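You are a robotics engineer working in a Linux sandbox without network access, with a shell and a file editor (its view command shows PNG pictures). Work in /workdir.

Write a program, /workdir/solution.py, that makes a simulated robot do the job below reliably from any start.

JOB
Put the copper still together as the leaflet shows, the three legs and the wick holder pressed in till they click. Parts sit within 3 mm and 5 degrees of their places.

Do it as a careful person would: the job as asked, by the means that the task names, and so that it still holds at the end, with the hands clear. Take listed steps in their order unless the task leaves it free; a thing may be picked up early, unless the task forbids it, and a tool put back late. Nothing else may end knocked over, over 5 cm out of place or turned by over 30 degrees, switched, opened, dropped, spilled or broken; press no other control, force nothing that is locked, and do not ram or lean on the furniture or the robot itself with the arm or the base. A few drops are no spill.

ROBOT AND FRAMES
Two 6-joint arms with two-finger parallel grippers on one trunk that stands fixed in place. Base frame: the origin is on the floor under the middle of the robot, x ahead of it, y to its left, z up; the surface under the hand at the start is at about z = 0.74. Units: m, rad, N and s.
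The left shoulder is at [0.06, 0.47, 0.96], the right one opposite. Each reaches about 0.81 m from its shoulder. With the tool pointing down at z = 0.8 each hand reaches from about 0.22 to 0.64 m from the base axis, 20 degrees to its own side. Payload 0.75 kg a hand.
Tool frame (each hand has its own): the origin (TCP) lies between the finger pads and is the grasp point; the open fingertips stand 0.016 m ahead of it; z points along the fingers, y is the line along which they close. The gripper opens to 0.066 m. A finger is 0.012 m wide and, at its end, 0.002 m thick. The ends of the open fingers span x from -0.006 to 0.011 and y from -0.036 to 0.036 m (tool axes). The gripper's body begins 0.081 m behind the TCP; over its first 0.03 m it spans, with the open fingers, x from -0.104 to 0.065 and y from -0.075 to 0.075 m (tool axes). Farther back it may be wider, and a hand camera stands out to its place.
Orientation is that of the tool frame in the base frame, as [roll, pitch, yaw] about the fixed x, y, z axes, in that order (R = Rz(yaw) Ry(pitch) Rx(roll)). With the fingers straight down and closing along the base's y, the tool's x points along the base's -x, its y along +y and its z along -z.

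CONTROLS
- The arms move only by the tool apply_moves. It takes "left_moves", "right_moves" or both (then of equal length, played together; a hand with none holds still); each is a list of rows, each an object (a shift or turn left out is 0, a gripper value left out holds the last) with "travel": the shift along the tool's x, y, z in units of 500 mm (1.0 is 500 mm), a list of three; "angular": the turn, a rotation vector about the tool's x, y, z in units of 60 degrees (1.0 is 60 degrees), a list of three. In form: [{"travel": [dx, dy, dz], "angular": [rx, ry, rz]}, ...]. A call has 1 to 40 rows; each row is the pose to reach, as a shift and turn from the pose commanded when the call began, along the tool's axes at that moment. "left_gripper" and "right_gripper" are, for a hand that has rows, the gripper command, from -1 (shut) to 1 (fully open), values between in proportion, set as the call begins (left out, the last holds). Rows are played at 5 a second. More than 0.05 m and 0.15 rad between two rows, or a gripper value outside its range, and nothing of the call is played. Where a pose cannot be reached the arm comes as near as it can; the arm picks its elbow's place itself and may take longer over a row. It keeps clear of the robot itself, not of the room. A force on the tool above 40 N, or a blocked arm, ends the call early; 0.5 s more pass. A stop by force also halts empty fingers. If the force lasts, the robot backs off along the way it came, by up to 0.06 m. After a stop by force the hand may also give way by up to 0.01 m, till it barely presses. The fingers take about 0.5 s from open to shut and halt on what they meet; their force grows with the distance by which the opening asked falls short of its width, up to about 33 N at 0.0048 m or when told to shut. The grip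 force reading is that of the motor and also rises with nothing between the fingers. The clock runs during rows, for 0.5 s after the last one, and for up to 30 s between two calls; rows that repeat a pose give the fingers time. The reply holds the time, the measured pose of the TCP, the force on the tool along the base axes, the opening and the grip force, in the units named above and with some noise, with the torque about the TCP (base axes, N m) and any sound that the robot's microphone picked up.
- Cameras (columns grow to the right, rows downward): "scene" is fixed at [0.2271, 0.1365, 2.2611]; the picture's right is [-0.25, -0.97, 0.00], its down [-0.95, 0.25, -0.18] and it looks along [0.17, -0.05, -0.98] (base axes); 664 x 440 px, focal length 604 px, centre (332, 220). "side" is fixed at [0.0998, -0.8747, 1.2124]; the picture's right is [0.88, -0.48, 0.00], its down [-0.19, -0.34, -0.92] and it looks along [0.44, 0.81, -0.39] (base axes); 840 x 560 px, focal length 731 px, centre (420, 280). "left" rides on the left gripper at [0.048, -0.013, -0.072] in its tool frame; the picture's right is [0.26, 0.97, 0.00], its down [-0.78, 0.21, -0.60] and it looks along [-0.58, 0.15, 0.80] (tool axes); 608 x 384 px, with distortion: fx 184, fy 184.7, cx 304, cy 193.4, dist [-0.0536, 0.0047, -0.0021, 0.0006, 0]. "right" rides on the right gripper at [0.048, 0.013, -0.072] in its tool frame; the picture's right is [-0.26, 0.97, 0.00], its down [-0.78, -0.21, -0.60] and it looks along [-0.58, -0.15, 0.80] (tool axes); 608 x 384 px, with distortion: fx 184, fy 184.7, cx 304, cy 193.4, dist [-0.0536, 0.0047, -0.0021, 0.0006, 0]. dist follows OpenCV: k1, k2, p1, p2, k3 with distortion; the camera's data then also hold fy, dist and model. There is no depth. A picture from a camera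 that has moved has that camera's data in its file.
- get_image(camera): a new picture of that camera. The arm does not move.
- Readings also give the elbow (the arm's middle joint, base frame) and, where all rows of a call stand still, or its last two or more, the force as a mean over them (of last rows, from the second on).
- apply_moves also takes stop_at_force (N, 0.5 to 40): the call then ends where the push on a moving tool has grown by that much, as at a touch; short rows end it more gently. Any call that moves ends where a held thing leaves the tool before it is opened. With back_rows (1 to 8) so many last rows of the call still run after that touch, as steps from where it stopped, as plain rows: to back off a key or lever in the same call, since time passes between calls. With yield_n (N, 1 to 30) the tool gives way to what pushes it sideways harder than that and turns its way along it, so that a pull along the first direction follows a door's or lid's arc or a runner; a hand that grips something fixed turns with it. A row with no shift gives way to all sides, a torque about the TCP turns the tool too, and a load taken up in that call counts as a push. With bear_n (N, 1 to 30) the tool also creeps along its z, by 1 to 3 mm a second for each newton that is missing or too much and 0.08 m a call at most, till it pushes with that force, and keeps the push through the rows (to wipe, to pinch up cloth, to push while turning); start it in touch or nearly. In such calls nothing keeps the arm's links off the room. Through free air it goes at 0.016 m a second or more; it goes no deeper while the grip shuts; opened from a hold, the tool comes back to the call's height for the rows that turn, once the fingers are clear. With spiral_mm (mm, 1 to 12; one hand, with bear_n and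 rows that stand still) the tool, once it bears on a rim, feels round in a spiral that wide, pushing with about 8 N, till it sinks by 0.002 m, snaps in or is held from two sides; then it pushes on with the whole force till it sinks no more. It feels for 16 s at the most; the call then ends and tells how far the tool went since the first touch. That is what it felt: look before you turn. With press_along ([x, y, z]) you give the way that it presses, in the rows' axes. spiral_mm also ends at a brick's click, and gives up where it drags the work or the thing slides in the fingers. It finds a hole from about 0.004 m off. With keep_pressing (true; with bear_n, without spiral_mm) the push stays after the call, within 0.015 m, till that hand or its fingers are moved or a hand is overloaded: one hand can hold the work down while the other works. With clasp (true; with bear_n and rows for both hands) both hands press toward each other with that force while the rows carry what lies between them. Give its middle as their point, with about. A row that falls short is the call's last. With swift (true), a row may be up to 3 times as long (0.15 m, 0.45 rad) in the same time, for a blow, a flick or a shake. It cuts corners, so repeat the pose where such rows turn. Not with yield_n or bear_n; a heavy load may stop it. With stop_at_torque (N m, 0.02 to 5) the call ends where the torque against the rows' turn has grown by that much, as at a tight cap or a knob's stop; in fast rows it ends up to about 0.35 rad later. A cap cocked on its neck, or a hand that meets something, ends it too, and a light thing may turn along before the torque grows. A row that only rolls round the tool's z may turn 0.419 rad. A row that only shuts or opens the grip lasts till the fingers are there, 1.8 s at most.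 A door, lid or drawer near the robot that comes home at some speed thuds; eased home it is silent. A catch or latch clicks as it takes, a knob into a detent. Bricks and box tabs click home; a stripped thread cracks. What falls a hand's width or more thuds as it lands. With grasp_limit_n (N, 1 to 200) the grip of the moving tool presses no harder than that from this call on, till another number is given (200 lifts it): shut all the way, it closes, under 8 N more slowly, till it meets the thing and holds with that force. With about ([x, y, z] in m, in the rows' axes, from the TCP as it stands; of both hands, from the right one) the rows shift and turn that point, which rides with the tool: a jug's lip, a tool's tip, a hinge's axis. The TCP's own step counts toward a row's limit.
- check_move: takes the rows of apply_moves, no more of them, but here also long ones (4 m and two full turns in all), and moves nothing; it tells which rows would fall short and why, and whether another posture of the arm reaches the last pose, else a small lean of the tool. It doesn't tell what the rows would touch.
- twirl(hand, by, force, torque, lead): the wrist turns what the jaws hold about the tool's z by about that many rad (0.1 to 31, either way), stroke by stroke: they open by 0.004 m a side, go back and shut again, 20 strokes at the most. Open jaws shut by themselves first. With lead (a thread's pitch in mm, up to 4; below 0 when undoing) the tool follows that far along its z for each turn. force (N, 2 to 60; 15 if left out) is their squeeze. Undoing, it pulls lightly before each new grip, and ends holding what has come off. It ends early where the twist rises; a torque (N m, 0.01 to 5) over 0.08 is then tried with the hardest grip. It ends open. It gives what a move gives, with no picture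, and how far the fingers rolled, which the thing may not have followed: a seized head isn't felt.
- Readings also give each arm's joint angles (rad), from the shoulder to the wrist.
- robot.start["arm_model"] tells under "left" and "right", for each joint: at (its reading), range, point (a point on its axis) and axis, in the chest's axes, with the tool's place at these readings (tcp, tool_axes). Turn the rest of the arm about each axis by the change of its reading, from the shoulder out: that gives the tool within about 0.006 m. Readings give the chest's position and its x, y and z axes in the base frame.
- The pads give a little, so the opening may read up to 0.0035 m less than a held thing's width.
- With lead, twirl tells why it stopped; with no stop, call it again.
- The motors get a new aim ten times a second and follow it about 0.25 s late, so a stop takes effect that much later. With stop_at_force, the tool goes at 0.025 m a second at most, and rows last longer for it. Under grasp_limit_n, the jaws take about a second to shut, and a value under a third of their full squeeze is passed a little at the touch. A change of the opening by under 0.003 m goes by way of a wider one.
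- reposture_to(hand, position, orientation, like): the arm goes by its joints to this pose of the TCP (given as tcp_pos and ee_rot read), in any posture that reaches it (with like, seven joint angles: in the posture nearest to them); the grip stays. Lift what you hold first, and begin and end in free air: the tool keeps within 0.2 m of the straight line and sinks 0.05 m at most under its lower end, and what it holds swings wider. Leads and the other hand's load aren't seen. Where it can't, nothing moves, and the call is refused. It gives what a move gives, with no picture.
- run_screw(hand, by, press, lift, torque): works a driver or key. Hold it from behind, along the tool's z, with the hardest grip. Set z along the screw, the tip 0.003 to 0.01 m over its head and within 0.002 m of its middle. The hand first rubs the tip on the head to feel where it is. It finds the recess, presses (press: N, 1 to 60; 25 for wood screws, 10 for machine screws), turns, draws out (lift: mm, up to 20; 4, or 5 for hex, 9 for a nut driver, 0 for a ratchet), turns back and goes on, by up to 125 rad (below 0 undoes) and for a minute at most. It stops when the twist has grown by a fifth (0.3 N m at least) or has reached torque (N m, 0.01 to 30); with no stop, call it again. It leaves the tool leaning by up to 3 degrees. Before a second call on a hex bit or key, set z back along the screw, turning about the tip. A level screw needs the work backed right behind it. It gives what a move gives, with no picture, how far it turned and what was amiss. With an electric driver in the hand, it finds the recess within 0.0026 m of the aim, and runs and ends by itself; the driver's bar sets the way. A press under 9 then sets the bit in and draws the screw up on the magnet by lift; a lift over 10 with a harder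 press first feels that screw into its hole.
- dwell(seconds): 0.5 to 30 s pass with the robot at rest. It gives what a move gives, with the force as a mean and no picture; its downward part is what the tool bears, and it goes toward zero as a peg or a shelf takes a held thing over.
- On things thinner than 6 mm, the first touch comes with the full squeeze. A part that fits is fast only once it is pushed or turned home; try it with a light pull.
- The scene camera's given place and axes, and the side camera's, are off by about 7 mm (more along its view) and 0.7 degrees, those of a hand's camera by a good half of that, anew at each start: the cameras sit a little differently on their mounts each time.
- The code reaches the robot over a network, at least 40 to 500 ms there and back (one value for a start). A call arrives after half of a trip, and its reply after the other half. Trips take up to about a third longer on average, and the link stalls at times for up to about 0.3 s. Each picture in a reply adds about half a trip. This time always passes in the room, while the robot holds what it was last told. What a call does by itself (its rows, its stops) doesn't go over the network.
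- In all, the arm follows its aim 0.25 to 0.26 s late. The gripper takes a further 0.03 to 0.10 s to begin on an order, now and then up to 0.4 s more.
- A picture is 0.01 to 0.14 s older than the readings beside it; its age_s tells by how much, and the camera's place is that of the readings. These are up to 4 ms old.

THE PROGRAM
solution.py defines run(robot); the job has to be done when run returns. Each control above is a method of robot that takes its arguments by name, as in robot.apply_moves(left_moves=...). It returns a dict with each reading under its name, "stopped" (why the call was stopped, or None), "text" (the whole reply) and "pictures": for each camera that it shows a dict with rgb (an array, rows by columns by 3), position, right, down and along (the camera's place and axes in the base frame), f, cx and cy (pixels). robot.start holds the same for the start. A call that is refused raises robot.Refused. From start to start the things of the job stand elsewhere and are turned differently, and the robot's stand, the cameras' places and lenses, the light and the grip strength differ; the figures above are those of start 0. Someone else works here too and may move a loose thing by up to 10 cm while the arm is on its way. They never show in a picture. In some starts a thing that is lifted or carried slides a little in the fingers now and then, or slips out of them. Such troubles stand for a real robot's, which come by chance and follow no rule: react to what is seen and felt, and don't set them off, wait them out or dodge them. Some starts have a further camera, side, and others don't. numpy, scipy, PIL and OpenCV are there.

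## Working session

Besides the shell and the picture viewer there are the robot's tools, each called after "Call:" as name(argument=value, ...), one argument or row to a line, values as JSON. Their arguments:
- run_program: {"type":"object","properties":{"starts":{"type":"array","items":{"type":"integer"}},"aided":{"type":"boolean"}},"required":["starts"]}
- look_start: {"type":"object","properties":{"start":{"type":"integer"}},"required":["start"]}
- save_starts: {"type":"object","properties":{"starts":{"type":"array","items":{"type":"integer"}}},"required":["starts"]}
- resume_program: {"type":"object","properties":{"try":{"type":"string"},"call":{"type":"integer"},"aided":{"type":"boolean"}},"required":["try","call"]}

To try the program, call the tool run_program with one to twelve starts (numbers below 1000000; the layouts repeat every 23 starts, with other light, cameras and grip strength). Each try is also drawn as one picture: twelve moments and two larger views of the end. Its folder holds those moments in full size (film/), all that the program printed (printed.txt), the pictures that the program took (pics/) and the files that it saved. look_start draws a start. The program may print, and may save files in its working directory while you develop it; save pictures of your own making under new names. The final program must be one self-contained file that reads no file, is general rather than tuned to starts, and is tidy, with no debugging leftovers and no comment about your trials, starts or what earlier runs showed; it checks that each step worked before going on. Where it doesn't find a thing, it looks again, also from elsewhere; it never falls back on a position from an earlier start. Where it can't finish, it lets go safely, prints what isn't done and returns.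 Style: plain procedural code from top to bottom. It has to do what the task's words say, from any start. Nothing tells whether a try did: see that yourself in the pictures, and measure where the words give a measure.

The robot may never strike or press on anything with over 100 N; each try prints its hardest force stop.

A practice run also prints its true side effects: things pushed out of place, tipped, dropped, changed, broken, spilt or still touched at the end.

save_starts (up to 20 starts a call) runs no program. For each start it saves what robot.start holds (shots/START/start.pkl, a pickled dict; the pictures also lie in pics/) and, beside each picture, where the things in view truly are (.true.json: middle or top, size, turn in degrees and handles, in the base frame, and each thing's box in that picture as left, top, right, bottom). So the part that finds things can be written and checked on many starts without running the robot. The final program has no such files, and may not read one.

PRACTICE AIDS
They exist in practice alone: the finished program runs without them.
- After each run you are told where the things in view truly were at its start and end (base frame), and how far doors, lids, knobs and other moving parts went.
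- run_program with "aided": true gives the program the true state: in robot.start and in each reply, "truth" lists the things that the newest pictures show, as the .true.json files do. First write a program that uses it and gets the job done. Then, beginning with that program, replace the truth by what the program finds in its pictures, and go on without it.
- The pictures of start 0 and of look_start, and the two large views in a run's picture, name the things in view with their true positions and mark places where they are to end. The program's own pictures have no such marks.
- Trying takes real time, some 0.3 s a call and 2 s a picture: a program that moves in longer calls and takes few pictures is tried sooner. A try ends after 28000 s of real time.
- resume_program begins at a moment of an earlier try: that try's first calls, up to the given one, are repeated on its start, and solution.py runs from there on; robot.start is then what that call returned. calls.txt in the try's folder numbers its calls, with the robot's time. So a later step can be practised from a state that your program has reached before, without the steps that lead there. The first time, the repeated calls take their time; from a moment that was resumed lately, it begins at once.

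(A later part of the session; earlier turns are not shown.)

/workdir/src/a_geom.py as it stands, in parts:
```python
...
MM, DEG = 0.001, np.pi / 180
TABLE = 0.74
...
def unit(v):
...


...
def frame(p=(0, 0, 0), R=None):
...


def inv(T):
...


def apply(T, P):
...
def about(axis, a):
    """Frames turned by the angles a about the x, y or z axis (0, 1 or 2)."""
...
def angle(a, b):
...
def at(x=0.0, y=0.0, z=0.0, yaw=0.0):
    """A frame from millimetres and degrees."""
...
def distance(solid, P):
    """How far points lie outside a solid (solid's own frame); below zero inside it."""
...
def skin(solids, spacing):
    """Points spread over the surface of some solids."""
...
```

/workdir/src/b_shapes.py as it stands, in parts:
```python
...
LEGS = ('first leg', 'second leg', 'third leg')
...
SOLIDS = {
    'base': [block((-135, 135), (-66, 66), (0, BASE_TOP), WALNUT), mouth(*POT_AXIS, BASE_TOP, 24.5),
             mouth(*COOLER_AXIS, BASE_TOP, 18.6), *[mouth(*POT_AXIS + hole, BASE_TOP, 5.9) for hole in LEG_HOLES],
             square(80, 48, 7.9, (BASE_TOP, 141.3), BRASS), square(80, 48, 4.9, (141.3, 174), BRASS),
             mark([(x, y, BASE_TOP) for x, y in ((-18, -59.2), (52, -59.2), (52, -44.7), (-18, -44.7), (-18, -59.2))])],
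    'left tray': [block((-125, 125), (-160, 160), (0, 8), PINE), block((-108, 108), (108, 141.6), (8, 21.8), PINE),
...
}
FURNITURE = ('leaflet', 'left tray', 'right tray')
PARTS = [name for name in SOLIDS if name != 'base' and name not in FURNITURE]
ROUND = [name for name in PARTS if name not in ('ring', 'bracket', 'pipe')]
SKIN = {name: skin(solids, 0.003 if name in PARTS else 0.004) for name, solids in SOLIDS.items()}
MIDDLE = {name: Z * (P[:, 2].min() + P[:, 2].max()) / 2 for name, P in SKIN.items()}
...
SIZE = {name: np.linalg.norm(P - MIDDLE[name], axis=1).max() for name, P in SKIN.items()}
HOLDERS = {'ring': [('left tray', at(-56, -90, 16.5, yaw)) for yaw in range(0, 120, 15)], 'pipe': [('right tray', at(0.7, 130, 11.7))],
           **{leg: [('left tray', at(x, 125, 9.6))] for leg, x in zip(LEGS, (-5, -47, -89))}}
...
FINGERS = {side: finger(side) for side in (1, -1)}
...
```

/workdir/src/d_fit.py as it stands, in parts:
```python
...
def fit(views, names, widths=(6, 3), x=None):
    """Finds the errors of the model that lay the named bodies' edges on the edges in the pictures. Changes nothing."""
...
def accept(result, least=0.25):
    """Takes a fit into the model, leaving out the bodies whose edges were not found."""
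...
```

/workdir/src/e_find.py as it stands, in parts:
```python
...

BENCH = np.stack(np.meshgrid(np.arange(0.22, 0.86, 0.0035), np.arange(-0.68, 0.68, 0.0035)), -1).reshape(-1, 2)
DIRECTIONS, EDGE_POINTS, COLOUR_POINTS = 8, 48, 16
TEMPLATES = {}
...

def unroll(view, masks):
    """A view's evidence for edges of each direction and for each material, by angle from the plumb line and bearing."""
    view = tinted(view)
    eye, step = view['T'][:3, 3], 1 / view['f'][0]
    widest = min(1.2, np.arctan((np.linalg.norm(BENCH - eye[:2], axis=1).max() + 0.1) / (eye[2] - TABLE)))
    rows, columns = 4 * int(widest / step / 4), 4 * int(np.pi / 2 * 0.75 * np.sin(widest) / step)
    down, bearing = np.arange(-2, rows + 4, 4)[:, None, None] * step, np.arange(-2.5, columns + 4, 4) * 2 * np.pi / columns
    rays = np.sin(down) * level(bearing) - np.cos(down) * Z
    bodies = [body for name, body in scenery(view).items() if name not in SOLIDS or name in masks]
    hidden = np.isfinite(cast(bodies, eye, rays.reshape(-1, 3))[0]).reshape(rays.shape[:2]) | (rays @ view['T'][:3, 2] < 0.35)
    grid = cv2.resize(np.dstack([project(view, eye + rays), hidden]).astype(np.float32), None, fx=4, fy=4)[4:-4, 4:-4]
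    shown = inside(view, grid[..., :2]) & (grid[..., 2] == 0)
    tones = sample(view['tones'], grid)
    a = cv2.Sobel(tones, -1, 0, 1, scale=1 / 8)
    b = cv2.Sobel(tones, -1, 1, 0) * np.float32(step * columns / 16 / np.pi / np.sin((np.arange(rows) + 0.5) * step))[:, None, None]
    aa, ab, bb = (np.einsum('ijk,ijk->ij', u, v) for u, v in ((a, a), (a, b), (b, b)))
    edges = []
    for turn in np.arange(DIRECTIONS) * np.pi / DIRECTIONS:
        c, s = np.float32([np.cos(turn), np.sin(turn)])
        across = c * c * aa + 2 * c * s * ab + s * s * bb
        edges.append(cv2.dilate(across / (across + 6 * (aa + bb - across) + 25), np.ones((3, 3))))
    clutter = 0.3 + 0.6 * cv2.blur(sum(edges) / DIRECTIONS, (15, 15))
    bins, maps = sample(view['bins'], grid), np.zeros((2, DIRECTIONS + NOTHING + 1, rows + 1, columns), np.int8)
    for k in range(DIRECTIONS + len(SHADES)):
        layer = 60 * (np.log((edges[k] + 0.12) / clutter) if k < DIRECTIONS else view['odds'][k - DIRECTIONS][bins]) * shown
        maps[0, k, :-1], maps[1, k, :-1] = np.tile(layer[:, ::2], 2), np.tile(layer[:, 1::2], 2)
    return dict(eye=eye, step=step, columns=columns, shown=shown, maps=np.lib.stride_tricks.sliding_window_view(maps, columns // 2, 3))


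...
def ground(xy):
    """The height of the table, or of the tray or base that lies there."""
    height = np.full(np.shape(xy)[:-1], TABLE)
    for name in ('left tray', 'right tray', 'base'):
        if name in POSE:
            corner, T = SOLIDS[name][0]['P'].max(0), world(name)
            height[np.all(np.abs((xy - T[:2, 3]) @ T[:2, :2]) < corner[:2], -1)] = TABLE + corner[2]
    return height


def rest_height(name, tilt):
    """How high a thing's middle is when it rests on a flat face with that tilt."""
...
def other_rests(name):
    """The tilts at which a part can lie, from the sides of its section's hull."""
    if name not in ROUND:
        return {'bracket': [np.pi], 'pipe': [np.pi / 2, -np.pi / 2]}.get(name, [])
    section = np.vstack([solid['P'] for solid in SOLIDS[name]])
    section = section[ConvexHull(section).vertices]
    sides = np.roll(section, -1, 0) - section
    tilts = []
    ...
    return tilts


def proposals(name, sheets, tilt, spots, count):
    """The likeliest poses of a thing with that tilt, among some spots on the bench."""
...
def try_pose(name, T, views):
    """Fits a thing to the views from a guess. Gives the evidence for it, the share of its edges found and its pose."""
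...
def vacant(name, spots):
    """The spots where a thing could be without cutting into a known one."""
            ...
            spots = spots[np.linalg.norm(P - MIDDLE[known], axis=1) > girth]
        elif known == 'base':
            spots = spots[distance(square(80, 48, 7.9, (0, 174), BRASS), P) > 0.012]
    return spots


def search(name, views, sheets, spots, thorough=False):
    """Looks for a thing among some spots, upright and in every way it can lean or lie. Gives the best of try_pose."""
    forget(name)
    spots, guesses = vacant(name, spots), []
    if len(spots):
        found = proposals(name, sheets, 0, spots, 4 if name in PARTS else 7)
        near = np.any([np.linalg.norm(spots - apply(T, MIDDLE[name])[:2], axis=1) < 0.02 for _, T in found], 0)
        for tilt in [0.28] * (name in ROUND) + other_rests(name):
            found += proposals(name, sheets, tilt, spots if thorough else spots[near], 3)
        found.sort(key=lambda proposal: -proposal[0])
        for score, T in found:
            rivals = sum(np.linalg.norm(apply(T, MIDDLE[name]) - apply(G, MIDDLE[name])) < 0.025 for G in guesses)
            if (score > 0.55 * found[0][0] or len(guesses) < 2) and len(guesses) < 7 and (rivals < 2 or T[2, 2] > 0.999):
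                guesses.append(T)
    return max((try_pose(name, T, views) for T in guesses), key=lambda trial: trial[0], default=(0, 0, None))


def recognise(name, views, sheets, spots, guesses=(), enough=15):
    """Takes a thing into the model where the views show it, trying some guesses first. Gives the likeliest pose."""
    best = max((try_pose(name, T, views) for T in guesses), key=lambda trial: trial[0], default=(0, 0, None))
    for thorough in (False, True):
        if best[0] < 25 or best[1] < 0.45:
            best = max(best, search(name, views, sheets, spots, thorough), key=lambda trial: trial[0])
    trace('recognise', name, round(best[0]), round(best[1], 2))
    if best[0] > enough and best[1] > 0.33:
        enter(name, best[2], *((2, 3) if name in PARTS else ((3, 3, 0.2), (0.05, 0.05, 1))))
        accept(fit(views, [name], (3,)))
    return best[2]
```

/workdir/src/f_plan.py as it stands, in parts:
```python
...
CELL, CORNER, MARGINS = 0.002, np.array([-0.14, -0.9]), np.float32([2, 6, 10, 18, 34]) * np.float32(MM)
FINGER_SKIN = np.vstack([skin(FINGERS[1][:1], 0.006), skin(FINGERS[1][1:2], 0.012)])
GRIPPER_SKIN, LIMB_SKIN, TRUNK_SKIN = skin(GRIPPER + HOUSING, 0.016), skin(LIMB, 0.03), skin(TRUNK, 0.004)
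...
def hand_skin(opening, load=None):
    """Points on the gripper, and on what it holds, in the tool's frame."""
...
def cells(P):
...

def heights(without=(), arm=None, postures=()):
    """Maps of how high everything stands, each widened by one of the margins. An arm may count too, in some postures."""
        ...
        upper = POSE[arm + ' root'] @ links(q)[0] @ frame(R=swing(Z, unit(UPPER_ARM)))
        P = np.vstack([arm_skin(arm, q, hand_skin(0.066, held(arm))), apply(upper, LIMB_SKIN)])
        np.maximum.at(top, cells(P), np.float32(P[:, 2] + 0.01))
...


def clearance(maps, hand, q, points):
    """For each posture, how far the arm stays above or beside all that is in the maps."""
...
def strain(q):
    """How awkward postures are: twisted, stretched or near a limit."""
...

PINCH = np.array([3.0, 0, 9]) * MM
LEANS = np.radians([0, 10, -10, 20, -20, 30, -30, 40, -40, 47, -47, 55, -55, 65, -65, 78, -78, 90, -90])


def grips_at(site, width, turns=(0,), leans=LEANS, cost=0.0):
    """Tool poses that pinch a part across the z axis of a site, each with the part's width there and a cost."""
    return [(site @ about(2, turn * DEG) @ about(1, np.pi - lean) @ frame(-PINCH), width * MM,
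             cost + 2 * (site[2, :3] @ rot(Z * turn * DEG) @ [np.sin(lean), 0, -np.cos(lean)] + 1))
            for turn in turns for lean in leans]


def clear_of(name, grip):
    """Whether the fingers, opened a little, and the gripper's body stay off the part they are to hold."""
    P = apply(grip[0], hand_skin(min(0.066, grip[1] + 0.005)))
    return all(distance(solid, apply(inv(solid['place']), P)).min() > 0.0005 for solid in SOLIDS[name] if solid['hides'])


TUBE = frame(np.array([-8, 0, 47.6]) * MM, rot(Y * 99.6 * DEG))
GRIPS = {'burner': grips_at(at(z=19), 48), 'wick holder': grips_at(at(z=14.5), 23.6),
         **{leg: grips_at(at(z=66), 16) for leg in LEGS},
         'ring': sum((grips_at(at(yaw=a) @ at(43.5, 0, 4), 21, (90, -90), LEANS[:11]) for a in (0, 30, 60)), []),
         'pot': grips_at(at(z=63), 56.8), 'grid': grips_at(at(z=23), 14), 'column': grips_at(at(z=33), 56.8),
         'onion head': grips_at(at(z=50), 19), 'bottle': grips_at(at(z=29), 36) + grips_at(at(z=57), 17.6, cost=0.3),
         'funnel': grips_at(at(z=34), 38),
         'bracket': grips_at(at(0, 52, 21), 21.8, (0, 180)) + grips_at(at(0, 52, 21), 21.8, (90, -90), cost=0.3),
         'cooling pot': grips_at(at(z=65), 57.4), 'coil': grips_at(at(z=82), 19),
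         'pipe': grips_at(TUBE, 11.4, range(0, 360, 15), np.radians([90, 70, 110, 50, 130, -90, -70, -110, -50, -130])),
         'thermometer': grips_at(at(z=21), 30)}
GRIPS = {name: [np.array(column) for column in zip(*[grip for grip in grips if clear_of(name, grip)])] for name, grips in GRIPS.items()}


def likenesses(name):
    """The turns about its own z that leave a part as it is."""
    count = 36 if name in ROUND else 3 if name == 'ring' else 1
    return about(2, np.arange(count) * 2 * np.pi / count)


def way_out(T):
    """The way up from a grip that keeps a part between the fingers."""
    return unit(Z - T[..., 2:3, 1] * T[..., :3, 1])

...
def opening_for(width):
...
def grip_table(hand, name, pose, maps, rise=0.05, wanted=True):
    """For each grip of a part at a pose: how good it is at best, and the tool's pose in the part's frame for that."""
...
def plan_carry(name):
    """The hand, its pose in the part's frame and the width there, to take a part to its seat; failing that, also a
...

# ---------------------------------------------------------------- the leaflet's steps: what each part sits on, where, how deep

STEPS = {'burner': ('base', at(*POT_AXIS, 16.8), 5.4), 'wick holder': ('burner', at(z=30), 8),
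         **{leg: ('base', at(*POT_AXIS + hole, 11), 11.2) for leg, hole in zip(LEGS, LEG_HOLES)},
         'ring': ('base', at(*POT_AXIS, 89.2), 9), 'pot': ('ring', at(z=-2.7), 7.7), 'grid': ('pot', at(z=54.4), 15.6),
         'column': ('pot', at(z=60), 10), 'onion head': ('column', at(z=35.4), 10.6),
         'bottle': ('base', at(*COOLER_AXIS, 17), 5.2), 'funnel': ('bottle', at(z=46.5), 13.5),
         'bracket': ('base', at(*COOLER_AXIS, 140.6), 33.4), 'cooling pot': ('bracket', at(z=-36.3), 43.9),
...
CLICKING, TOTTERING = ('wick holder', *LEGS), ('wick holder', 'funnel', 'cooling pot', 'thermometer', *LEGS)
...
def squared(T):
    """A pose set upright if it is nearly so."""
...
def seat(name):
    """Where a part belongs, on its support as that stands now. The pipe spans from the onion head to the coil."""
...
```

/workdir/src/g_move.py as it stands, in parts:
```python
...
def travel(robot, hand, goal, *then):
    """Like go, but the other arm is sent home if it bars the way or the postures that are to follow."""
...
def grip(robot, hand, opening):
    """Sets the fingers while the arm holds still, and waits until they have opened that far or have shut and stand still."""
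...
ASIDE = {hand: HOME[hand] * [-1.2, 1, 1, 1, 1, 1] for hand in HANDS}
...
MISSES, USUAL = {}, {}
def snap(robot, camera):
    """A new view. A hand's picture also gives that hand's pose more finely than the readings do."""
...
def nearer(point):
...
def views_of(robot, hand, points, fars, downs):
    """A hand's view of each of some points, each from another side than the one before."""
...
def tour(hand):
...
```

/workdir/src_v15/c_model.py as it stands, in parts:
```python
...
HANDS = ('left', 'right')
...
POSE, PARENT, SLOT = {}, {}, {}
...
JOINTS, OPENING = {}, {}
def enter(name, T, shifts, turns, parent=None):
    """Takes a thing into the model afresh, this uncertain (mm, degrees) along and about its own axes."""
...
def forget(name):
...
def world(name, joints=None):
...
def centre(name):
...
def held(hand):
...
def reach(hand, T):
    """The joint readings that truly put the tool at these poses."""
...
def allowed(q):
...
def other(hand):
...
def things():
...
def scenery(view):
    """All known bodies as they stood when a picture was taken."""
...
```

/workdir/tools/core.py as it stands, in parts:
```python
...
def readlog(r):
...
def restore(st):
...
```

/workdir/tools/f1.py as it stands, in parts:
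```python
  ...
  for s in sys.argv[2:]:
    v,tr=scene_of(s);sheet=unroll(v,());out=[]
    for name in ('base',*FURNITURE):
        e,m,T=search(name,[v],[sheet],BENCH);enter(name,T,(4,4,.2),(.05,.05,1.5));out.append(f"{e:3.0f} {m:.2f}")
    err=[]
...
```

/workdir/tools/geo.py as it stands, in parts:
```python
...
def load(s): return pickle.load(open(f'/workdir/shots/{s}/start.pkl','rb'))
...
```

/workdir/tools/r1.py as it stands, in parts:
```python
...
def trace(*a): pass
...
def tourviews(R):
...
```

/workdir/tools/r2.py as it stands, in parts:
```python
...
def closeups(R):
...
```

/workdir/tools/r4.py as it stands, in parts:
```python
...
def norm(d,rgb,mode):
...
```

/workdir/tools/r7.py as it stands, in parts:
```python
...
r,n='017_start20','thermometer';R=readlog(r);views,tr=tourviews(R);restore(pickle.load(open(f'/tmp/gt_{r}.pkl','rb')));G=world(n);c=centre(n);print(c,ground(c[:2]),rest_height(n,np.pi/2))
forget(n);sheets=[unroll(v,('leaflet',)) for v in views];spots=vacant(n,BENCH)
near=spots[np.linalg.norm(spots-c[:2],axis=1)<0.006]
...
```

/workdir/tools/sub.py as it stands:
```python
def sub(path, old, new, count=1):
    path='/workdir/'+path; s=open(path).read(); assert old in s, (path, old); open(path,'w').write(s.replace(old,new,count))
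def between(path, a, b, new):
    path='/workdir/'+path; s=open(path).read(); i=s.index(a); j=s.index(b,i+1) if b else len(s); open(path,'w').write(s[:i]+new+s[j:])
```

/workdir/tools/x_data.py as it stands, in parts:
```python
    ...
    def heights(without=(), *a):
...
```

View /workdir/v/a.png

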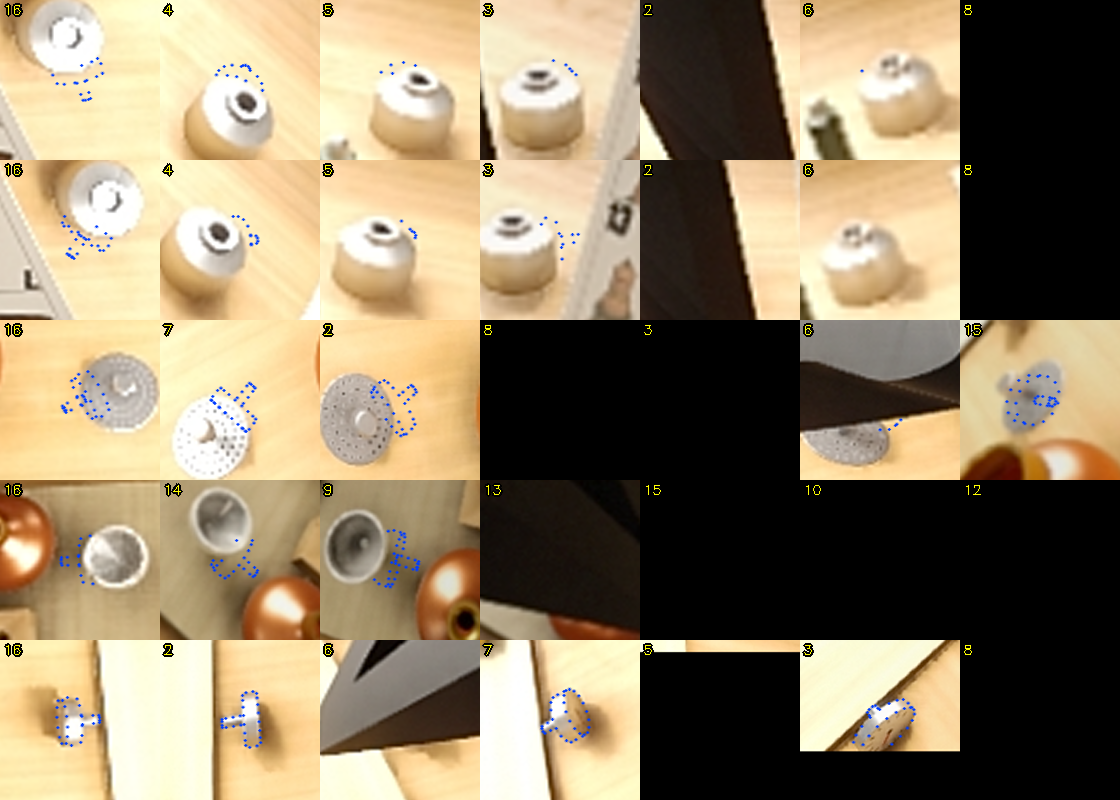

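```bash
cd /workdir/tools; export OPENBLAS_NUM_THREADS=1; python3 - <<'E'
from sub import *
sub('src/e_find.py',"""BENCH = np.stack(np.meshgrid(np.arange(0.22, 0.86, 0.0035), np.arange(-0.68, 0.68, 0.0035)), -1).reshape(-1, 2)
""","""BENCH = np.stack(np.meshgrid(np.arange(0.22, 0.86, 0.0035), np.arange(-0.68, 0.68, 0.0035)), -1).reshape(-1, 2)
""")
sub('src/e_find.py',"""def unroll(view, masks):
    \"\"\"A view's evidence for edges of each direction and for each material, by angle from the plumb line and bearing.\"\"\"""","""def unroll(view):
    \"\"\"A view's evidence for edges of each direction and for each material, by angle from the plumb line and bearing.
    Arms, leaflet and known parts are left out.\"\"\"""")
sub('src/e_find.py',"for name, body in scenery(view).items() if name not in SOLIDS or name in masks]","for name, body in scenery(view).items() if name not in FLOORS]")
sub('src/e_find.py',"for name in ('left tray', 'right tray', 'base'):","for name in FLOORS:")
sub('src/b_shapes.py',"FURNITURE = ('leaflet', 'left tray', 'right tray')","FURNITURE, FLOORS = ('leaflet', 'left tray', 'right tray'), ('left tray', 'right tray', 'base')")
sub('src/e_find.py',"""        elif known == 'base':
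""","""        elif known == 'leaflet':
            spots = spots[(np.abs(P[:, 0]) > 0.22) | (P[:, 1] < 0)]
        elif known == 'base':
""")
between('src/e_find.py',"def search(",None,'''def search(name, views, sheets, spots, thorough=False):
    """Looks for a thing among some spots, upright and in every way it can lean or lie. Gives trials of try_pose."""
    forget(name)
    spots, guesses = vacant(name, spots), []
    if len(spots):
        found = proposals(name, sheets, 0, spots, 4 if name in PARTS else 7)
        near = np.any([np.linalg.norm(spots - apply(T, MIDDLE[name])[:2], axis=1) < 0.02 for _, T in found], 0)
        tilts = [0.28] * (name in ROUND) + other_rests(name)
        for tilt in tilts:
            found += proposals(name, sheets, tilt, spots if thorough else spots[near], 3)
        found.sort(key=lambda proposal: -proposal[0])
        if thorough and name in ROUND:
            near = np.linalg.norm(spots - apply(found[0][1], MIDDLE[name])[:2], axis=1) < 0.02
            for tilt in np.arange(0.6, np.pi, 0.3):
                if np.abs(tilt - np.array(tilts)).min() > 0.15:
                    found += proposals(name, sheets, tilt, spots[near], 1)
            found.sort(key=lambda proposal: -proposal[0])
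        for score, T in found:
            rivals = sum(np.linalg.norm(apply(T, MIDDLE[name]) - apply(G, MIDDLE[name])) < 0.025 for G in guesses)
            likely = score > (0.3 if thorough else 0.55) * found[0][0] or len(guesses) < 2
            if likely and len(guesses) < (14 if thorough else 7) and (rivals < (5 if thorough else 2) or T[2, 2] > 0.999):
                guesses.append(T)
    return [try_pose(name, T, views) for T in guesses]


def ranked(trials):
    return sorted([*trials, (-np.inf, 0, None)], key=lambda trial: -trial[0])


def recognise(name, views, sheets, spots, guesses=(), thorough=False, enough=20):
    """Takes a thing into the model if the views show it, trying some guesses first. Gives the trials, best first."""
    trials = ranked(try_pose(name, T, views) for T in guesses)
    if trials[0][0] < 25 or trials[0][1] < 0.45:
        trials = ranked(trials + search(name, views, sheets, spots, thorough))
    evidence, match, T = trials[0]
    trace('recognise', name, round(max(evidence, -99)), round(match, 2))
    if evidence > enough and match > 0.33:
        enter(name, T, *((2, 3) if name in PARTS else ((3, 3, 0.2), (0.05, 0.05, 1))))
        accept(fit(views, [name], (3,)))
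    return trials
''')
E
cd ..; sed -i "s/unroll(v,('leaflet',))/unroll(v)/; s/unroll(v,())/unroll(v)/; s/e,m,T=search(name,\[v\],\[sheet\],BENCH)/e,m,T=ranked(search(name,[v],[sheet],BENCH))[0]/" tools/f1.py tools/r6.py tools/r7.py
cat > tools/r8.py <<'E'
# thorough search on tour views (rank of the truth) and on close-ups
from r2 import *
for r in sys.argv[1:]:
  R=readlog(r);views,tr=tourviews(R);C=closeups(R);out=[]
  for n in ('wick holder','thermometer'):
    restore(pickle.load(open(f'/tmp/gt_{r}.pkl','rb')));G=world(n);c=centre(n);forget(n);t0=time.process_time()
    def show(ts,k): 
        good=[t for t in ts if t[2] is not None and np.linalg.norm(apply(t[2],MIDDLE[n])-c)<0.02];bad=[t for t in ts if t[2] is not None and np.linalg.norm(apply(t[2],MIDDLE[n])-c)>=0.02]
        return (f"{good[0][0]:.0f} {good[0][1]:.2f} {angle(good[0][2][:3,2],G[:3,2])/DEG:.0f}d" if good else 'NONE')+f" vs {max(-99,bad[0][0]) if bad else -99:.0f}"
    s=n[:4]+' '+show(ranked(search(n,views,[unroll(v) for v in views],BENCH,True)),3)+f' {time.process_time()-t0:.0f}s';t0=time.process_time()
    if C.get(n): s+=' / '+show(ranked(search(n,C[n],[unroll(v) for v in C[n]],BENCH[np.linalg.norm(BENCH-c[:2],axis=1)<0.07],True)),2)+f' {time.process_time()-t0:.0f}s'
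    out.append(s)
  print(r[9:],' | '.join(out),flush=True)
E
(python3 tools/r8.py 017_start{0,1,7,9,10,12} > /tmp/a.txt 2>&1 &) ; python3 tools/r8.py 017_start{13,14,15,17,20} 016_start19 > /tmp/b.txt 2>&1; sleep 25; cat /tmp/a.txt /tmp/b.txt
```

```text
0 wick 30 0.52 1d vs -99 13s / 35 0.61 0d vs -99 2s | ther 28 0.56 4d vs 2 10s / 39 0.66 4d vs -99 2s
1 wick 5 0.26 94d vs -99 7s / 27 0.52 0d vs -99 2s | ther 25 0.52 2d vs -99 7s / 35 0.70 1d vs -99 1s
7 wick 37 0.52 1d vs -99 5s / 51 0.71 0d vs -99 1s | ther 40 0.58 1d vs -99 5s / 29 0.67 1d vs -99 1s
9 wick 33 0.50 1d vs -99 8s / 34 0.60 1d vs -99 1s | ther 28 0.46 3d vs -8 5s / 29 0.62 7d vs -99 1s
10 wick 52 0.49 1d vs -99 7s / 31 0.54 1d vs -99 1s | ther 22 0.53 4d vs -4 7s / 24 0.59 2d vs -99 1s
12 wick 56 0.50 0d vs -99 7s / 39 0.52 1d vs -99 1s | ther 41 0.53 1d vs -99 7s / 37 0.70 0d vs -99 1s
13 wick 26 0.45 2d vs -99 13s / 34 0.58 0d vs -99 2s | ther 26 0.50 2d vs 2 9s / 35 0.56 2d vs -99 2s
14 wick 11 0.36 1d vs -99 7s / NONE vs 27 2s | ther 14 0.39 1d vs -0 8s / 29 0.64 1d vs -99 2s
15 wick 41 0.47 1d vs -99 5s / 38 0.57 0d vs -99 1s | ther 29 0.54 1d vs -99 6s / 30 0.63 1d vs -99 1s
17 wick 14 0.46 1d vs -99 6s / 28 0.61 0d vs -99 1s | ther 15 0.53 2d vs 4 6s / 43 0.73 0d vs -99 1s
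20 wick 33 0.50 1d vs -99 7s / 27 0.56 0d vs -99 1s | ther 12 0.46 3d vs -6 8s / 29 0.55 0d vs -99 1s
19 wick 20 0.42 0d vs -99 8s | ther 20 0.40 1d vs -99 8s
```

```bash
cd /workdir/tools; export OPENBLAS_NUM_THREADS=1; python3 - <<'E'
from sub import *
between('src/g_move.py',"def find(robot","def review",'''def examine(robot, name, T):
    """Looks from near at a place where a part may be, and takes it into the model if it is there."""
    point = apply(T, MIDDLE[name])
    views = list(views_of(robot, nearer(point), [point] * 3, SIZE[name] + np.array([0.125, 0.155, 0.19]), (15, 30, 42)))
    recognise(name, views, [unroll(view) for view in views], BENCH[np.linalg.norm(BENCH - point[:2], axis=1) < 0.1], [T], True, 15)


def overviews(robot, views):
    """Ever more views of the bench: those at hand, then one from above, then each hand's of its half."""
    if views:
        yield views
    for hand in HANDS:
        travel(robot, hand, ASIDE[hand])
    views = [snap(robot, 'scene')]
    yield views
    for hand in HANDS:
        views = views + list(views_of(robot, hand, tour(hand), (0.26, 0.32), (5, 18, 32)))
        travel(robot, hand, ASIDE[hand])
        yield views


def find(robot, name, views=()):
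    """Looks for a thing anew all over the bench, and for a part from near wherever it seems to be."""
    riders, tried = {part: POSE[part] for part in things() if PARENT[part] == name}, []
    for lost in (*riders, name):
        forget(lost)
    MISSES[name] = 0
    for views in overviews(robot, views):
        sheets = [unroll(view) for view in views]
        if name not in PARTS:
            recognise(name, views, sheets, BENCH, enough=30)
        for evidence, _, T in ranked(search(name, views, sheets, BENCH, True)) if name in PARTS else ():
            if name not in POSE and evidence > 0 and sum(np.linalg.norm(T[:3, 3] - P) < 0.04 for P in tried) < 1 + (evidence > 10):
                tried += [T[:3, 3]] * (1 + (len(views) > 1))
                examine(robot, name, T)
        if name in POSE:
            for part, T in riders.items():
                enter(part, T, 1, 1, name)
            return True
    return False


''')
E
cd ..; cat > tools/p1.py <<'E'
# p1.py runs : plays the planner through the whole job on the recognised layouts
from r2 import *
import core
for r in sys.argv[1:]:
    restore(pickle.load(open(f'/tmp/gt_{r}.pkl','rb')));out=[];info=[];t0=time.process_time()
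    core.trace=lambda *a: info.append(a)
    for n in STEPS:
        s=''
        for k in range(4):
            p=plan_carry(n);m=info[-1][3]
            s+=f" {p[0][0] if p else '?'}{m:.0f}"
            if not p or p[3] is None: break
            s+=f">({p[3][0,3]:.2f},{p[3][1,3]:.2f},{angle(p[3][:3,2],Z)/DEG:.0f})";POSE[n]=p[3];PARENT[n]=None
        if not p or p[3] is not None: s+=f' FAIL at {centre(n)[:2].round(2)}'
        if k or not p or m<-7: out.append(n[:6]+s)
        POSE[n]=inv(world('base'))@seat(n);PARENT[n]='base'
    print(r[9:],f'{time.process_time()-t0:.0f}s',' | '.join(out),flush=True)
E
(python3 tools/p1.py 017_start{0,1,7,9,10,12} > /tmp/a.txt 2>&1 &) ; python3 tools/p1.py 017_start{13,14,15,17,20} 016_start19 > /tmp/b.txt 2>&1; sleep 25; cat /tmp/a.txt /tmp/b.txt
```

```text
0 5s 
1 19s wick h ?-inf FAIL at [0.64 0.29]
7 18s wick h ?-inf FAIL at [0.66 0.24]
9 6s bracke r-10>(0.41,-0.06,0) r-5
10 21s wick h ?-inf FAIL at [0.58 0.06] | bracke r-11>(0.38,-0.23,0) r-6
13 16s wick h ?-inf FAIL at [0.71 0.3 ]
14 45s burner l-9>(0.30,-0.11,0) r-4 | wick h ?-inf FAIL at [0.6  0.33] | second l-9>(0.36,0.12,0) r-2 | ring ?-inf FAIL at [0.35 0.36] | grid l-9>(0.35,0.02,0) r-4 | bottle r-7 | pipe ?-inf FAIL at [ 0.59 -0.31] | thermo l-9>(0.29,-0.01,48) r-3
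15 5s 
17 5s 
20 6s onion  r-4>(0.36,0.04,0) l-1 | bracke r-9>(0.34,0.04,0) l-4
19 3s 
```

```bash
cd /workdir; export OPENBLAS_NUM_THREADS=1; cat /tmp/a.txt | tail -1; cat > tools/p2.py <<'E'
# p2.py run part : why no grip
from r2 import *
import core
def upto(r,name):
    restore(pickle.load(open(f'/tmp/gt_{r}.pkl','rb')))
    for n in STEPS:
        if n==name: break
        POSE[n]=inv(world('base'))@seat(n);PARENT[n]='base'
if __name__=='__main__':
  for a in sys.argv[1:]:
    r,name=a.split(':');name=[n for n in PARTS if n.startswith(name)][0];upto(r,name);maps=heights([name]);poses,widths,costs=GRIPS[name];start=squared(world(name))
    print(a,centre(name),'axis',world(name)[:3,2],'leans',[round(angle(G[:3,2],-Z)/DEG) for G in poses][:20])
    for hand in HANDS:
      for what,pose,rise in (('first',start,.05),('last',seat(name),STEPS[name][2]*MM+.022)):
        T=(pose@likenesses(name)@poses[:,None]).reshape(-1,4,4);T=T[T[:,2,2]<0.1];ab=T.copy();ab[:,:3,3]+=rise*way_out(T);q,o=reach(hand,T),reach(hand,ab);cost=np.maximum(strain(q),strain(o))
        k=cost<6;gap=clearance(maps,hand,q[k],hand_skin(opening_for(widths[0]))) if k.any() else np.array([-1.])
        print('  ',hand,what,'poses',len(T),'reach',allowed(q).sum(),'above',np.isfinite(cost).sum(),'easy',k.sum(),'best gaps',np.sort(gap)[::-1][:3]*1000,'good grips',np.flatnonzero(np.isfinite(grip_table(hand,name,pose,maps,rise)[0]))[:20])
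E
python3 tools/p2.py 017_start{1,7,10,13,14}:wick 017_start14:ring 017_start14:pipe | grep -v "reach 0 "
```

```text
12 45s wick h ?-inf FAIL at [0.65 0.2 ] | bottle r-35>(0.55,-0.11,0) r-34>(0.44,-0.24,0) r-34>(0.44,-0.24,0) r-34>(0.44,-0.24,0) FAIL at [ 0.44 -0.24] | bracke r-8>(0.34,0.09,0) l-3
017_start1:wick [0.64 0.29 0.75] axis [ 1.   -0.02  0.02] leans [0, 10, 10, 20, 20, 30, 30, 40, 40, 47, 47, 55, 55, 65, 65, 78, 78, 90, 90]
   left first poses 410 reach 3 above 3 easy 3 best gaps [-22.53 -23.02 -42.44] good grips []
   left last poses 684 reach 470 above 469 easy 468 best gaps [6. 6. 6.] good grips [ 0  1  2  3  4  5  6  7  8  9 10 11 12 13 14 15]
   right last poses 684 reach 166 above 163 easy 161 best gaps [6. 6. 6.] good grips [ 3  4  5  6  7  8  9 10 11 12 13 14]
017_start7:wick [0.66 0.24 0.75] axis [ 0.75  0.01 -0.66] leans [0, 10, 10, 20, 20, 30, 30, 40, 40, 47, 47, 55, 55, 65, 65, 78, 78, 90, 90]
   left last poses 684 reach 128 above 126 easy 122 best gaps [6.   6.   5.73] good grips [ 3  4  5  6  7  8  9 10 11 12 13 14]
   right last poses 684 reach 147 above 147 easy 145 best gaps [5.73 5.73 5.73] good grips [ 3  4  5  6  7  8  9 10 11 12 13]
017_start10:wick [0.58 0.06 0.75] axis [0.01 0.01 1.  ] leans [0, 10, 10, 20, 20, 30, 30, 40, 40, 47, 47, 55, 55, 65, 65, 78, 78, 90, 90]
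   left first poses 684 reach 79 above 78 easy 77 best gaps [-20.85 -25.24 -26.45] good grips []
   left last poses 684 reach 353 above 349 easy 349 best gaps [6. 6. 6.] good grips [ 0  1  2  3  4  5  6  7  8  9 10 11 12 13 14]
   right last poses 684 reach 376 above 374 easy 372 best gaps [6. 6. 6.] good grips [ 0  1  2  3  4  5  6  7  8  9 10 11 12 13 14 15]
017_start13:wick [0.71 0.3  0.75] axis [ 0. -0.  1.] leans [0, 10, 10, 20, 20, 30, 30, 40, 40, 47, 47, 55, 55, 65, 65, 78, 78, 90, 90]
   left first poses 684 reach 69 above 68 easy 66 best gaps [ -9.79 -30.06 -35.09] good grips []
   left last poses 684 reach 161 above 156 easy 155 best gaps [6. 6. 6.] good grips [ 3  4  5  6  7  8  9 10 11 12 13 15]
   right last poses 684 reach 22 above 21 easy 21 best gaps [5.73 5.51 5.51] good grips [ 9 10 11 12 13]
017_start14:wick [0.6  0.33 0.75] axis [0.09 0.05 0.99] leans [0, 10, 10, 20, 20, 30, 30, 40, 40, 47, 47, 55, 55, 65, 65, 78, 78, 90, 90]
   left first poses 678 reach 278 above 278 easy 276 best gaps [ 0.38 -0.46 -1.67] good grips []
   left last poses 684 reach 26 above 24 easy 22 best gaps [4.96 4.56 3.08] good grips [ 9 11 12 13]
   right last poses 684 reach 151 above 149 easy 148 best gaps [6. 6. 6.] good grips [ 3  4  5  6  7  8  9 10 11 12 13 14 15]
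017_start14:ring [0.35 0.36 0.76] axis [0.01 0.   1.  ] leans [0, 10, 10, 20, 20, 30, 30, 40, 40, 47, 0, 10, 10, 20, 20, 30, 30, 40, 40, 47]
   left first poses 180 reach 154 above 153 easy 153 best gaps [6.37 6.37 6.35] good grips [ 0  1  2  3  4  5  6  8 10 11 12 13 14 15 16 17 19 28 30 32]
   left last poses 180 reach 3 above 3 easy 3 best gaps [  6.     6.   -73.08] good grips [57 59]
   right last poses 180 reach 49 above 43 easy 43 best gaps [10. 10. 10.] good grips [ 3  4  5  6  7  8  9 14 15 16 17 18 19 23 25 26 27 28 29 33]
017_start14:pipe [ 0.59 -0.31  0.79] axis [-0.07  0.01  1.  ] leans [10, 30, 10, 50, 30, 170, 170, 150, 130, 18, 33, 18, 52, 33, 162, 162, 147, 128, 31, 42]
   left last poses 130 reach 26 above 22 easy 22 best gaps [27.93 26.   22.73] good grips [  3  12  21  62  72  74  82  84  92  94 102 104 114 124 134 177 187 189 197 199]
   right first poses 130 reach 61 above 57 easy 57 best gaps [34. 34. 34.] good grips [ 0  1  2  3  9 10 11 12 13 18 19 20 21 22 28 30 36 38 40 48]
   right last poses 130 reach 32 above 31 easy 31 best gaps [18. 18. 18.] good grips [ 61  62  71  75  81  82  83  85  91  93  95 103 105 176 177 180 186 187 190 196]
```

```bash
cd /workdir
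cd tools; export OPENBLAS_NUM_THREADS=1; python3 - <<'E'
from sub import *
sub('src/e_find.py',"""    section = section[ConvexHull(section).vertices]
""","""    section = np.vstack([section, [0, section[:, 1].max()]])
    section = section[ConvexHull(section).vertices]
""")
between('src/f_plan.py',"PINCH = ","# ---------------------------------------------------------------- the leaflet's steps",'''PINCH = np.array([3.0, 0, 9]) * MM
LEANS = np.r_[0, np.outer([10, 18, 25, 32, 40, 47, 55, 65, 78, 90, 105, 120, 135, 150, 165], [1, -1]).ravel(), 180]


def grips_at(site, width, turns=(0,), leans=LEANS, cost=0.0, short=0.0):
    """Tool poses that pinch a part across the z axis of a site, or that much short of it, each with the part's width
    there and a cost."""
    poses = [site @ about(2, turn * DEG) @ about(1, np.pi - lean * DEG) @ frame(-PINCH - short * MM * Z) for turn in turns for lean in leans]
    return [(T, width * MM, cost + 2 * (T[2, 2] + 1)) for T in poses]


def ring_grips(leans, **more):
    return sum((grips_at(at(yaw=a) @ at(43.5, 0, 4), 21, (90, -90), leans, **more) for a in (0, 20, 40, 60, 80, 100)), [])


def pipe_grips(x, z, slope, **more):
    return grips_at(at(x, 0, z) @ about(1, (90 + slope) * DEG), 11.4, range(0, 360, 15), np.outer([50, 70, 90, 110, 130], [1, -1]).ravel(), **more)


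def clear_of(name, grip):
    """Whether the fingers, opened a little, and the gripper's body stay off the part they are to hold."""
    P = apply(grip[0], hand_skin(min(0.066, grip[1] + 0.005)))
    P = P[np.linalg.norm(P - MIDDLE[name], axis=1) < SIZE[name] + 0.01]
    return all(distance(solid, apply(inv(solid['place']), P)).min() > 0.0005 for solid in SOLIDS[name] if solid['hides'])


GRIPS = {'burner': grips_at(at(z=19), 48),
         'wick holder': grips_at(at(z=14.5), 23.6) + grips_at(at(z=26.5), 6.8, cost=3),
         **{leg: grips_at(at(z=66), 16) + grips_at(at(z=62), 16, leans=LEANS[9:], cost=0.5, short=3) for leg in LEGS},
         'ring': ring_grips(LEANS[:13]) + ring_grips([0], cost=1, short=3.7) + ring_grips([12, -12], cost=1.5, short=4.9),
         'pot': grips_at(at(z=63), 56.8),
         'grid': grips_at(at(z=23), 14) + grips_at(at(z=1), 50, leans=LEANS[13:], cost=3),
         'column': grips_at(at(z=33), 56.8),
         'onion head': grips_at(at(z=50), 19) + grips_at(at(z=48), 19, leans=LEANS[13:], cost=1, short=3),
         'bottle': grips_at(at(z=29), 36) + grips_at(at(z=57), 17.6, cost=0.3),
         'funnel': grips_at(at(z=34), 38),
         'bracket': grips_at(at(0, 52, 21), 21.8, (0, 180)) + grips_at(at(0, 52, 21), 21.8, (90, -90), cost=0.3),
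         'cooling pot': grips_at(at(z=65), 57.4),
         'coil': grips_at(at(z=82), 19) + grips_at(at(z=35), 50, cost=3),
         'pipe': pipe_grips(-8, 47.6, 9.6) + pipe_grips(-42, 49.9, -3.6, cost=1) + pipe_grips(22, 42.5, 9.6, cost=1)
         + pipe_grips(-8, 47.6, 9.6, cost=1, short=3),
         'thermometer': grips_at(at(z=21), 30) + grips_at(at(z=18.5), 30, leans=LEANS[11:], cost=0.3)}
GRIPS = {name: [np.array(column) for column in zip(*[grip for grip in grips if clear_of(name, grip)])] for name, grips in GRIPS.items()}


def likenesses(name):
    """The turns about its own z that leave a part as it is."""
    count = 36 if name in ROUND else 3 if name == 'ring' else 1
    return about(2, np.arange(count) * 2 * np.pi / count)


def way_out(T):
    """The way up from a grip that keeps a part between the fingers."""
    return unit(Z - T[..., 2:3, 1] * T[..., :3, 1])


def openings(width):
    """How far to open the fingers about a part, with room to spare and without."""
    return np.minimum(0.066, width + np.array([0.016, 0.008]))


def grip_merits(hand, T, width, maps, rise=0.05):
    """How good tool poses are for coming down to from that high; minus infinity where they won't do."""
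    merit, above = np.full(len(T), -np.inf), T.copy()
    above[:, :3, 3] += rise * way_out(T)
    q, over = reach(hand, T), reach(hand, above)
    cost = np.maximum(strain(q), strain(over)) + 10 * (np.abs(q - over).max(1) > 0.8)
    wide, narrow = (hand_skin(opening) for opening in openings(width))
    k = np.flatnonzero(cost < 6)
    k = k[clearance(maps, hand, q[k], narrow) > 0.0019]
    gap = clearance(maps, hand, (q + over)[k] / 2, narrow)
    merit[k] = np.where(gap > 0.0019, -cost[k] - 0.01 / np.maximum(np.minimum(gap, clearance(maps, hand, q[k], wide)), 0.002), -np.inf)
    return merit


def grip_table(hand, name, pose, maps, rise=0.05, wanted=True):
    """For each grip of a part at a pose: how good it is at best, and the tool's pose in the part's frame for that."""
    poses, widths, _ = GRIPS[name]
    G = likenesses(name) @ poses[:, None]
    T = pose @ G
    merit = np.full(G.shape[:2], -np.inf)
    for width in np.unique(widths):
        k = (T[..., 2, 2] < 0.1) & ((widths == width) & wanted)[:, None]
        if k.any():
            merit[k] = grip_merits(hand, T[k], width, maps, rise)
    return merit.max(1), G[np.arange(len(G)), merit.argmax(1)]


def resting_poses(name, maps, far_from=()):
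    """Poses in which a part could be put by for a moment, on flat spots with room round them."""
    spots = BENCH[(np.abs(BENCH[:, 0] - 0.46) < 0.195 - SIZE[name] / 2) & (np.abs(BENCH[:, 1]) < 0.44)]
    room = np.max([cv2.distanceTransform(np.uint8(np.abs(maps[..., 0] - floor) < 0.003), cv2.DIST_L2, 5)
                   for floor in (TABLE, TABLE + 0.008)], 0) * CELL
    merit = np.minimum(room[cells(spots)] - SIZE[name], 0.03) - 0.07 * np.linalg.norm(spots - [0.36, 0], axis=1)
    for point in far_from:
        merit[np.linalg.norm(spots - point[:2], axis=1) < 0.19] = -np.inf
    for _ in range(12):
        spot = spots[merit.argmax()]
        merit[np.linalg.norm(spots - spot, axis=1) < 0.06] = -np.inf
        for tilt in [tilt for tilt in [0] * (name != 'pipe') + other_rests(name) if abs(tilt) < 1.75]:
            for yaw in np.arange(1 if name in ROUND and tilt == 0 else 12) * 30 * DEG:
                pose = frame([*spot, ground(spot) + rest_height(name, tilt)]) @ about(2, yaw) @ about(0, tilt) @ frame(-MIDDLE[name])
                P = apply(pose, SKIN[name])
                low = P[:, 2] < P[:, 2].min() + 0.011
                if room[cells(P[low])].min() > 0.006 and np.all(P[~low, 2] > maps[cells(P[~low])][:, 2]):
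                    yield pose


def grip_tables(name, maps):
    """For each hand, the tables for taking a part from where it is and for putting it on its seat."""
    return ({hand: grip_table(hand, name, squared(world(name)), maps, wanted=hand != PARENT[name]) for hand in HANDS},
            {hand: grip_table(hand, name, seat(name), maps, STEPS[name][2] * MM + 0.022)[0] - GRIPS[name][2] for hand in HANDS})


def best_plan(name, first, merits, pose):
    total, hand = max([(first[hand][0] + merits[hand], hand) for hand in HANDS], key=lambda pair: pair[0].max())
    return total.max(), dict(hand=hand, grip=first[hand][1][total.argmax()], width=GRIPS[name][1][total.argmax()], halfway=pose)


def plans_by_table(name, first, last, maps, far_from):
    """Plans to put a part by where a new grip takes it to its seat, or at least does better."""
    for pose in resting_poses(name, maps, far_from):
        here = {hand: grip_table(hand, name, pose, maps, wanted=np.isfinite(np.maximum(first[hand][0], last[hand])))[0] for hand in HANDS}
        merit, plan = best_plan(name, first, {hand: here[hand] - GRIPS[name][2] / 2 for hand in HANDS}, pose)
        onward = max((here[hand] + last[hand]).max() for hand in HANDS)
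        hope = -30 - 10 * angle(pose[:3, 2], Z) - 30 * np.linalg.norm(pose[:2, 3] - [0.36, 0])
        yield merit + max(onward, hope) - 3 - 3 * (name in TOTTERING and pose[2, 2] > 0.99), plan


def plans_by_hand(name, first, last, maps):
    """Plans to hold a part out for the other hand."""
    for hand in HANDS:
        for yaw in np.arange(12) * 30 * DEG:
            pose = frame([0.35, 0, 0.95]) @ about(2, yaw) @ frame(-MIDDLE[name])
            here, grips = grip_table(hand, name, pose, maps, wanted=np.isfinite(first[hand][0]))
            total = first[hand][0] + here - GRIPS[name][2]
            for k in [k for k in np.argsort(-total)[:12] if np.isfinite(total[k] + last[other(hand)].max())]:
                held_out = heights([name], hand, [reach(hand, pose @ grips[k])], GRIPS[name][1][k])
                onward = grip_table(other(hand), name, pose, held_out, wanted=np.isfinite(last[other(hand)]))[0] + last[other(hand)]
                plan = dict(hand=hand, grip=first[hand][1][k], width=GRIPS[name][1][k], halfway=pose @ grips[k] @ inv(first[hand][1][k]))
                yield total[k] + onward.max() - 6, dict(plan, held_out=True)


def plan_carry(name, far_from=()):
    """How to take a part to its seat, or else halfway: to a pose from which a new grip does better, or far from
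    some points. Gives the hand, its pose in the part's frame, the width there and that halfway pose, or None."""
    holder = PARENT[name] in HANDS and PARENT[name]
    maps = heights([name], holder, [JOINTS[holder]], OPENING[holder]) if holder else heights([name])
    first, last = grip_tables(name, maps)
    best = best_plan(name, first, last, None) if len(far_from) == 0 else (-np.inf, None)
    if best[0] < -9 and not holder and any(np.isfinite(first[hand][0]).any() for hand in HANDS):
        for choice in plans_by_table(name, first, last, maps, far_from):
            best = max(best, choice, key=lambda choice: choice[0])
            if best[0] > -8:
                break
        if best[0] < -22 and name not in ROUND and len(far_from) == 0:
            best = max([best, *plans_by_hand(name, first, last, maps)], key=lambda choice: choice[0])
    trace('plan', name, best[1] and best[1]['hand'], best[0], best[1] and best[1]['halfway'] is not None and best[1]['halfway'][:3, 2:].T.ravel() * 100)
    return best[1] if np.isfinite(best[0]) else None


def in_the_way(name):
    """The fewest loose parts without which the hands would get at a part and at its seat."""
    def free(gone):
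        first, last = grip_tables(name, heights([name, *gone]))
        return max(first[hand][0].max() for hand in HANDS) + max(last[hand].max() for hand in HANDS) > -np.inf

    gone = [part for part in PARTS if part != name and PARENT.get(part, 'lost') is None]
    if not free(gone):
        return []
    for part in sorted(gone, key=lambda part: (part not in HOLDERS, -np.linalg.norm(centre(part) - centre(name)))):
        if free(set(gone) - {part}):
            gone.remove(part)
    return gone


''')
sub('src/f_plan.py','''def heights(without=(), arm=None, postures=()):''','''def heights(without=(), arm=None, postures=(), opening=0.066):''')
sub('src/f_plan.py',"hand_skin(0.066, held(arm))), apply(upper","hand_skin(opening, None if held(arm) in without else held(arm))), apply(upper")
sub('src/f_plan.py',"FINGER_SKIN = np.vstack([skin(FINGERS[1][:1], 0.006), skin(FINGERS[1][1:2], 0.012)])","""# The very tips are left off, so that they may come down on the table.
FINGER_SKIN = np.minimum(np.vstack([skin(FINGERS[1][:1], 0.006), skin(FINGERS[1][1:2], 0.012)]), [1, 1, 0.0143])""")
E
cd ..; cat > tools/p1.py <<'E'
# p1.py runs : plays the planner through the whole job on the recognised layouts
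from r2 import *
import core
def load(r):
    restore(pickle.load(open(f'/tmp/gt_{r}.pkl','rb')))
def play(r):
    out=[];info=[];t0=time.process_time()
    core.trace=lambda *a: info.append(a)
    def step(n,p):
        s=f" {p['hand'][0]}{info[-1][3]:.0f}"
        if p['halfway'] is not None:
            H=p['halfway'];s+=f">({H[0,3]:.2f},{H[1,3]:.2f},{'AIR' if p.get('held_out') else round(angle(H[:3,2],Z)/DEG)})";POSE[n]=H;PARENT[n]=None
            if p.get('held_out'): h=p['hand'];JOINTS[h]=reach(h,H@p['grip']);OPENING[h]=p['width'];PARENT[n]=h;POSE[n]=inv(p['grip'])
        return s
    for n in STEPS:
        s=''
        for k in range(6):
            p=plan_carry(n);m=info[-1][3]
            if not p:
                b=in_the_way(n);s+=f' blocked by {b}'
                p2=b and plan_carry(b[0],[centre(n)])
                if not p2: break
                s+=step(b[0],p2);continue
            s+=step(n,p)
            if p['halfway'] is None: break
        if not p or p['halfway'] is not None: s+=f' FAIL at {centre(n)[:2].round(2)}'
        if k or not p or m<-7: out.append(n[:6]+s)
        POSE[n]=inv(world('base'))@seat(n);PARENT[n]='base'
    print(r[4:] if r[0]=='t' else r[9:],f'{time.process_time()-t0:.0f}s',' | '.join(out),flush=True)
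if __name__=='__main__':
  for r in sys.argv[1:]: load(r);play(r)
E
time python3 -c "
import sys; sys.path[:0]=['tools']
from core import *
print({n:len(g[0]) for n,g in GRIPS.items()}); print({n:np.degrees(other_rests(n)).round().tolist() for n in ROUND})"
(timeout 560 python3 tools/p1.py 017_start{1,7,10,12,0,9} > /tmp/a.txt 2>&1 &) ; timeout 560 python3 tools/p1.py 017_start{13,14,15,17,20} 016_start19 > /tmp/b.txt 2>&1; cat /tmp/a.txt /tmp/b.txt
```

```text
{'burner': 32, 'wick holder': 54, 'first leg': 55, 'second leg': 55, 'third leg': 55, 'ring': 180, 'pot': 22, 'grid': 41, 'column': 32, 'onion head': 30, 'bottle': 54, 'funnel': 32, 'bracket': 91, 'cooling pot': 31, 'coil': 56, 'pipe': 892, 'thermometer': 53}
{'burner': [90.0, 139.0, 180.0], 'wick holder': [130.0, 51.0, 90.0], 'first leg': [90.0, 119.0], 'second leg': [90.0, 119.0], 'third leg': [90.0, 119.0], 'pot': [110.0, 180.0, 53.0, 75.0], 'grid': [128.0], 'column': [90.0, 180.0, 72.0], 'onion head': [126.0, 69.0, 180.0, 108.0, 86.0], 'bottle': [90.0, 114.0, 180.0], 'funnel': [62.0, 180.0, 90.0], 'cooling pot': [82.0, 180.0], 'coil': [90.0, 112.0, 180.0], 'thermometer': [48.0, 180.0, 90.0]}
1 41s wick h l-17>(0.35,-0.07,51) r-4
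7 68s wick h blocked by ['first leg', 'second leg'] l-9>(0.29,0.09,0) blocked by ['second leg'] l-8>(0.60,0.44,0) blocked by [] FAIL at [0.66 0.24]
10 23s wick h blocked by ['pot'] l-4>(0.40,0.14,0) l-4 | bracke r-11>(0.38,-0.23,0) r-7
13 34s wick h blocked by ['column'] l-5>(0.32,0.02,0) l-14
14 82s burner l-8>(0.28,-0.09,0) r-3 | wick h l-15>(0.32,-0.12,51) r-4 | second l-9>(0.30,0.12,0) r-2 | ring l-10 | grid l-9>(0.35,0.12,0) r-4 | bottle r-8 | pipe r-59>(0.34,0.01,90) r-18>(0.35,0.00,AIR) l-3 | thermo l-8>(0.29,-0.01,48) r-3
15 7s 
17 8s 
20 10s onion  r-4>(0.36,0.04,0) l-1 | bracke r-9>(0.30,-0.02,0) l-4
19 6s 
real	0m5.726s
user	0m4.649s
sys	0m0.487s
```

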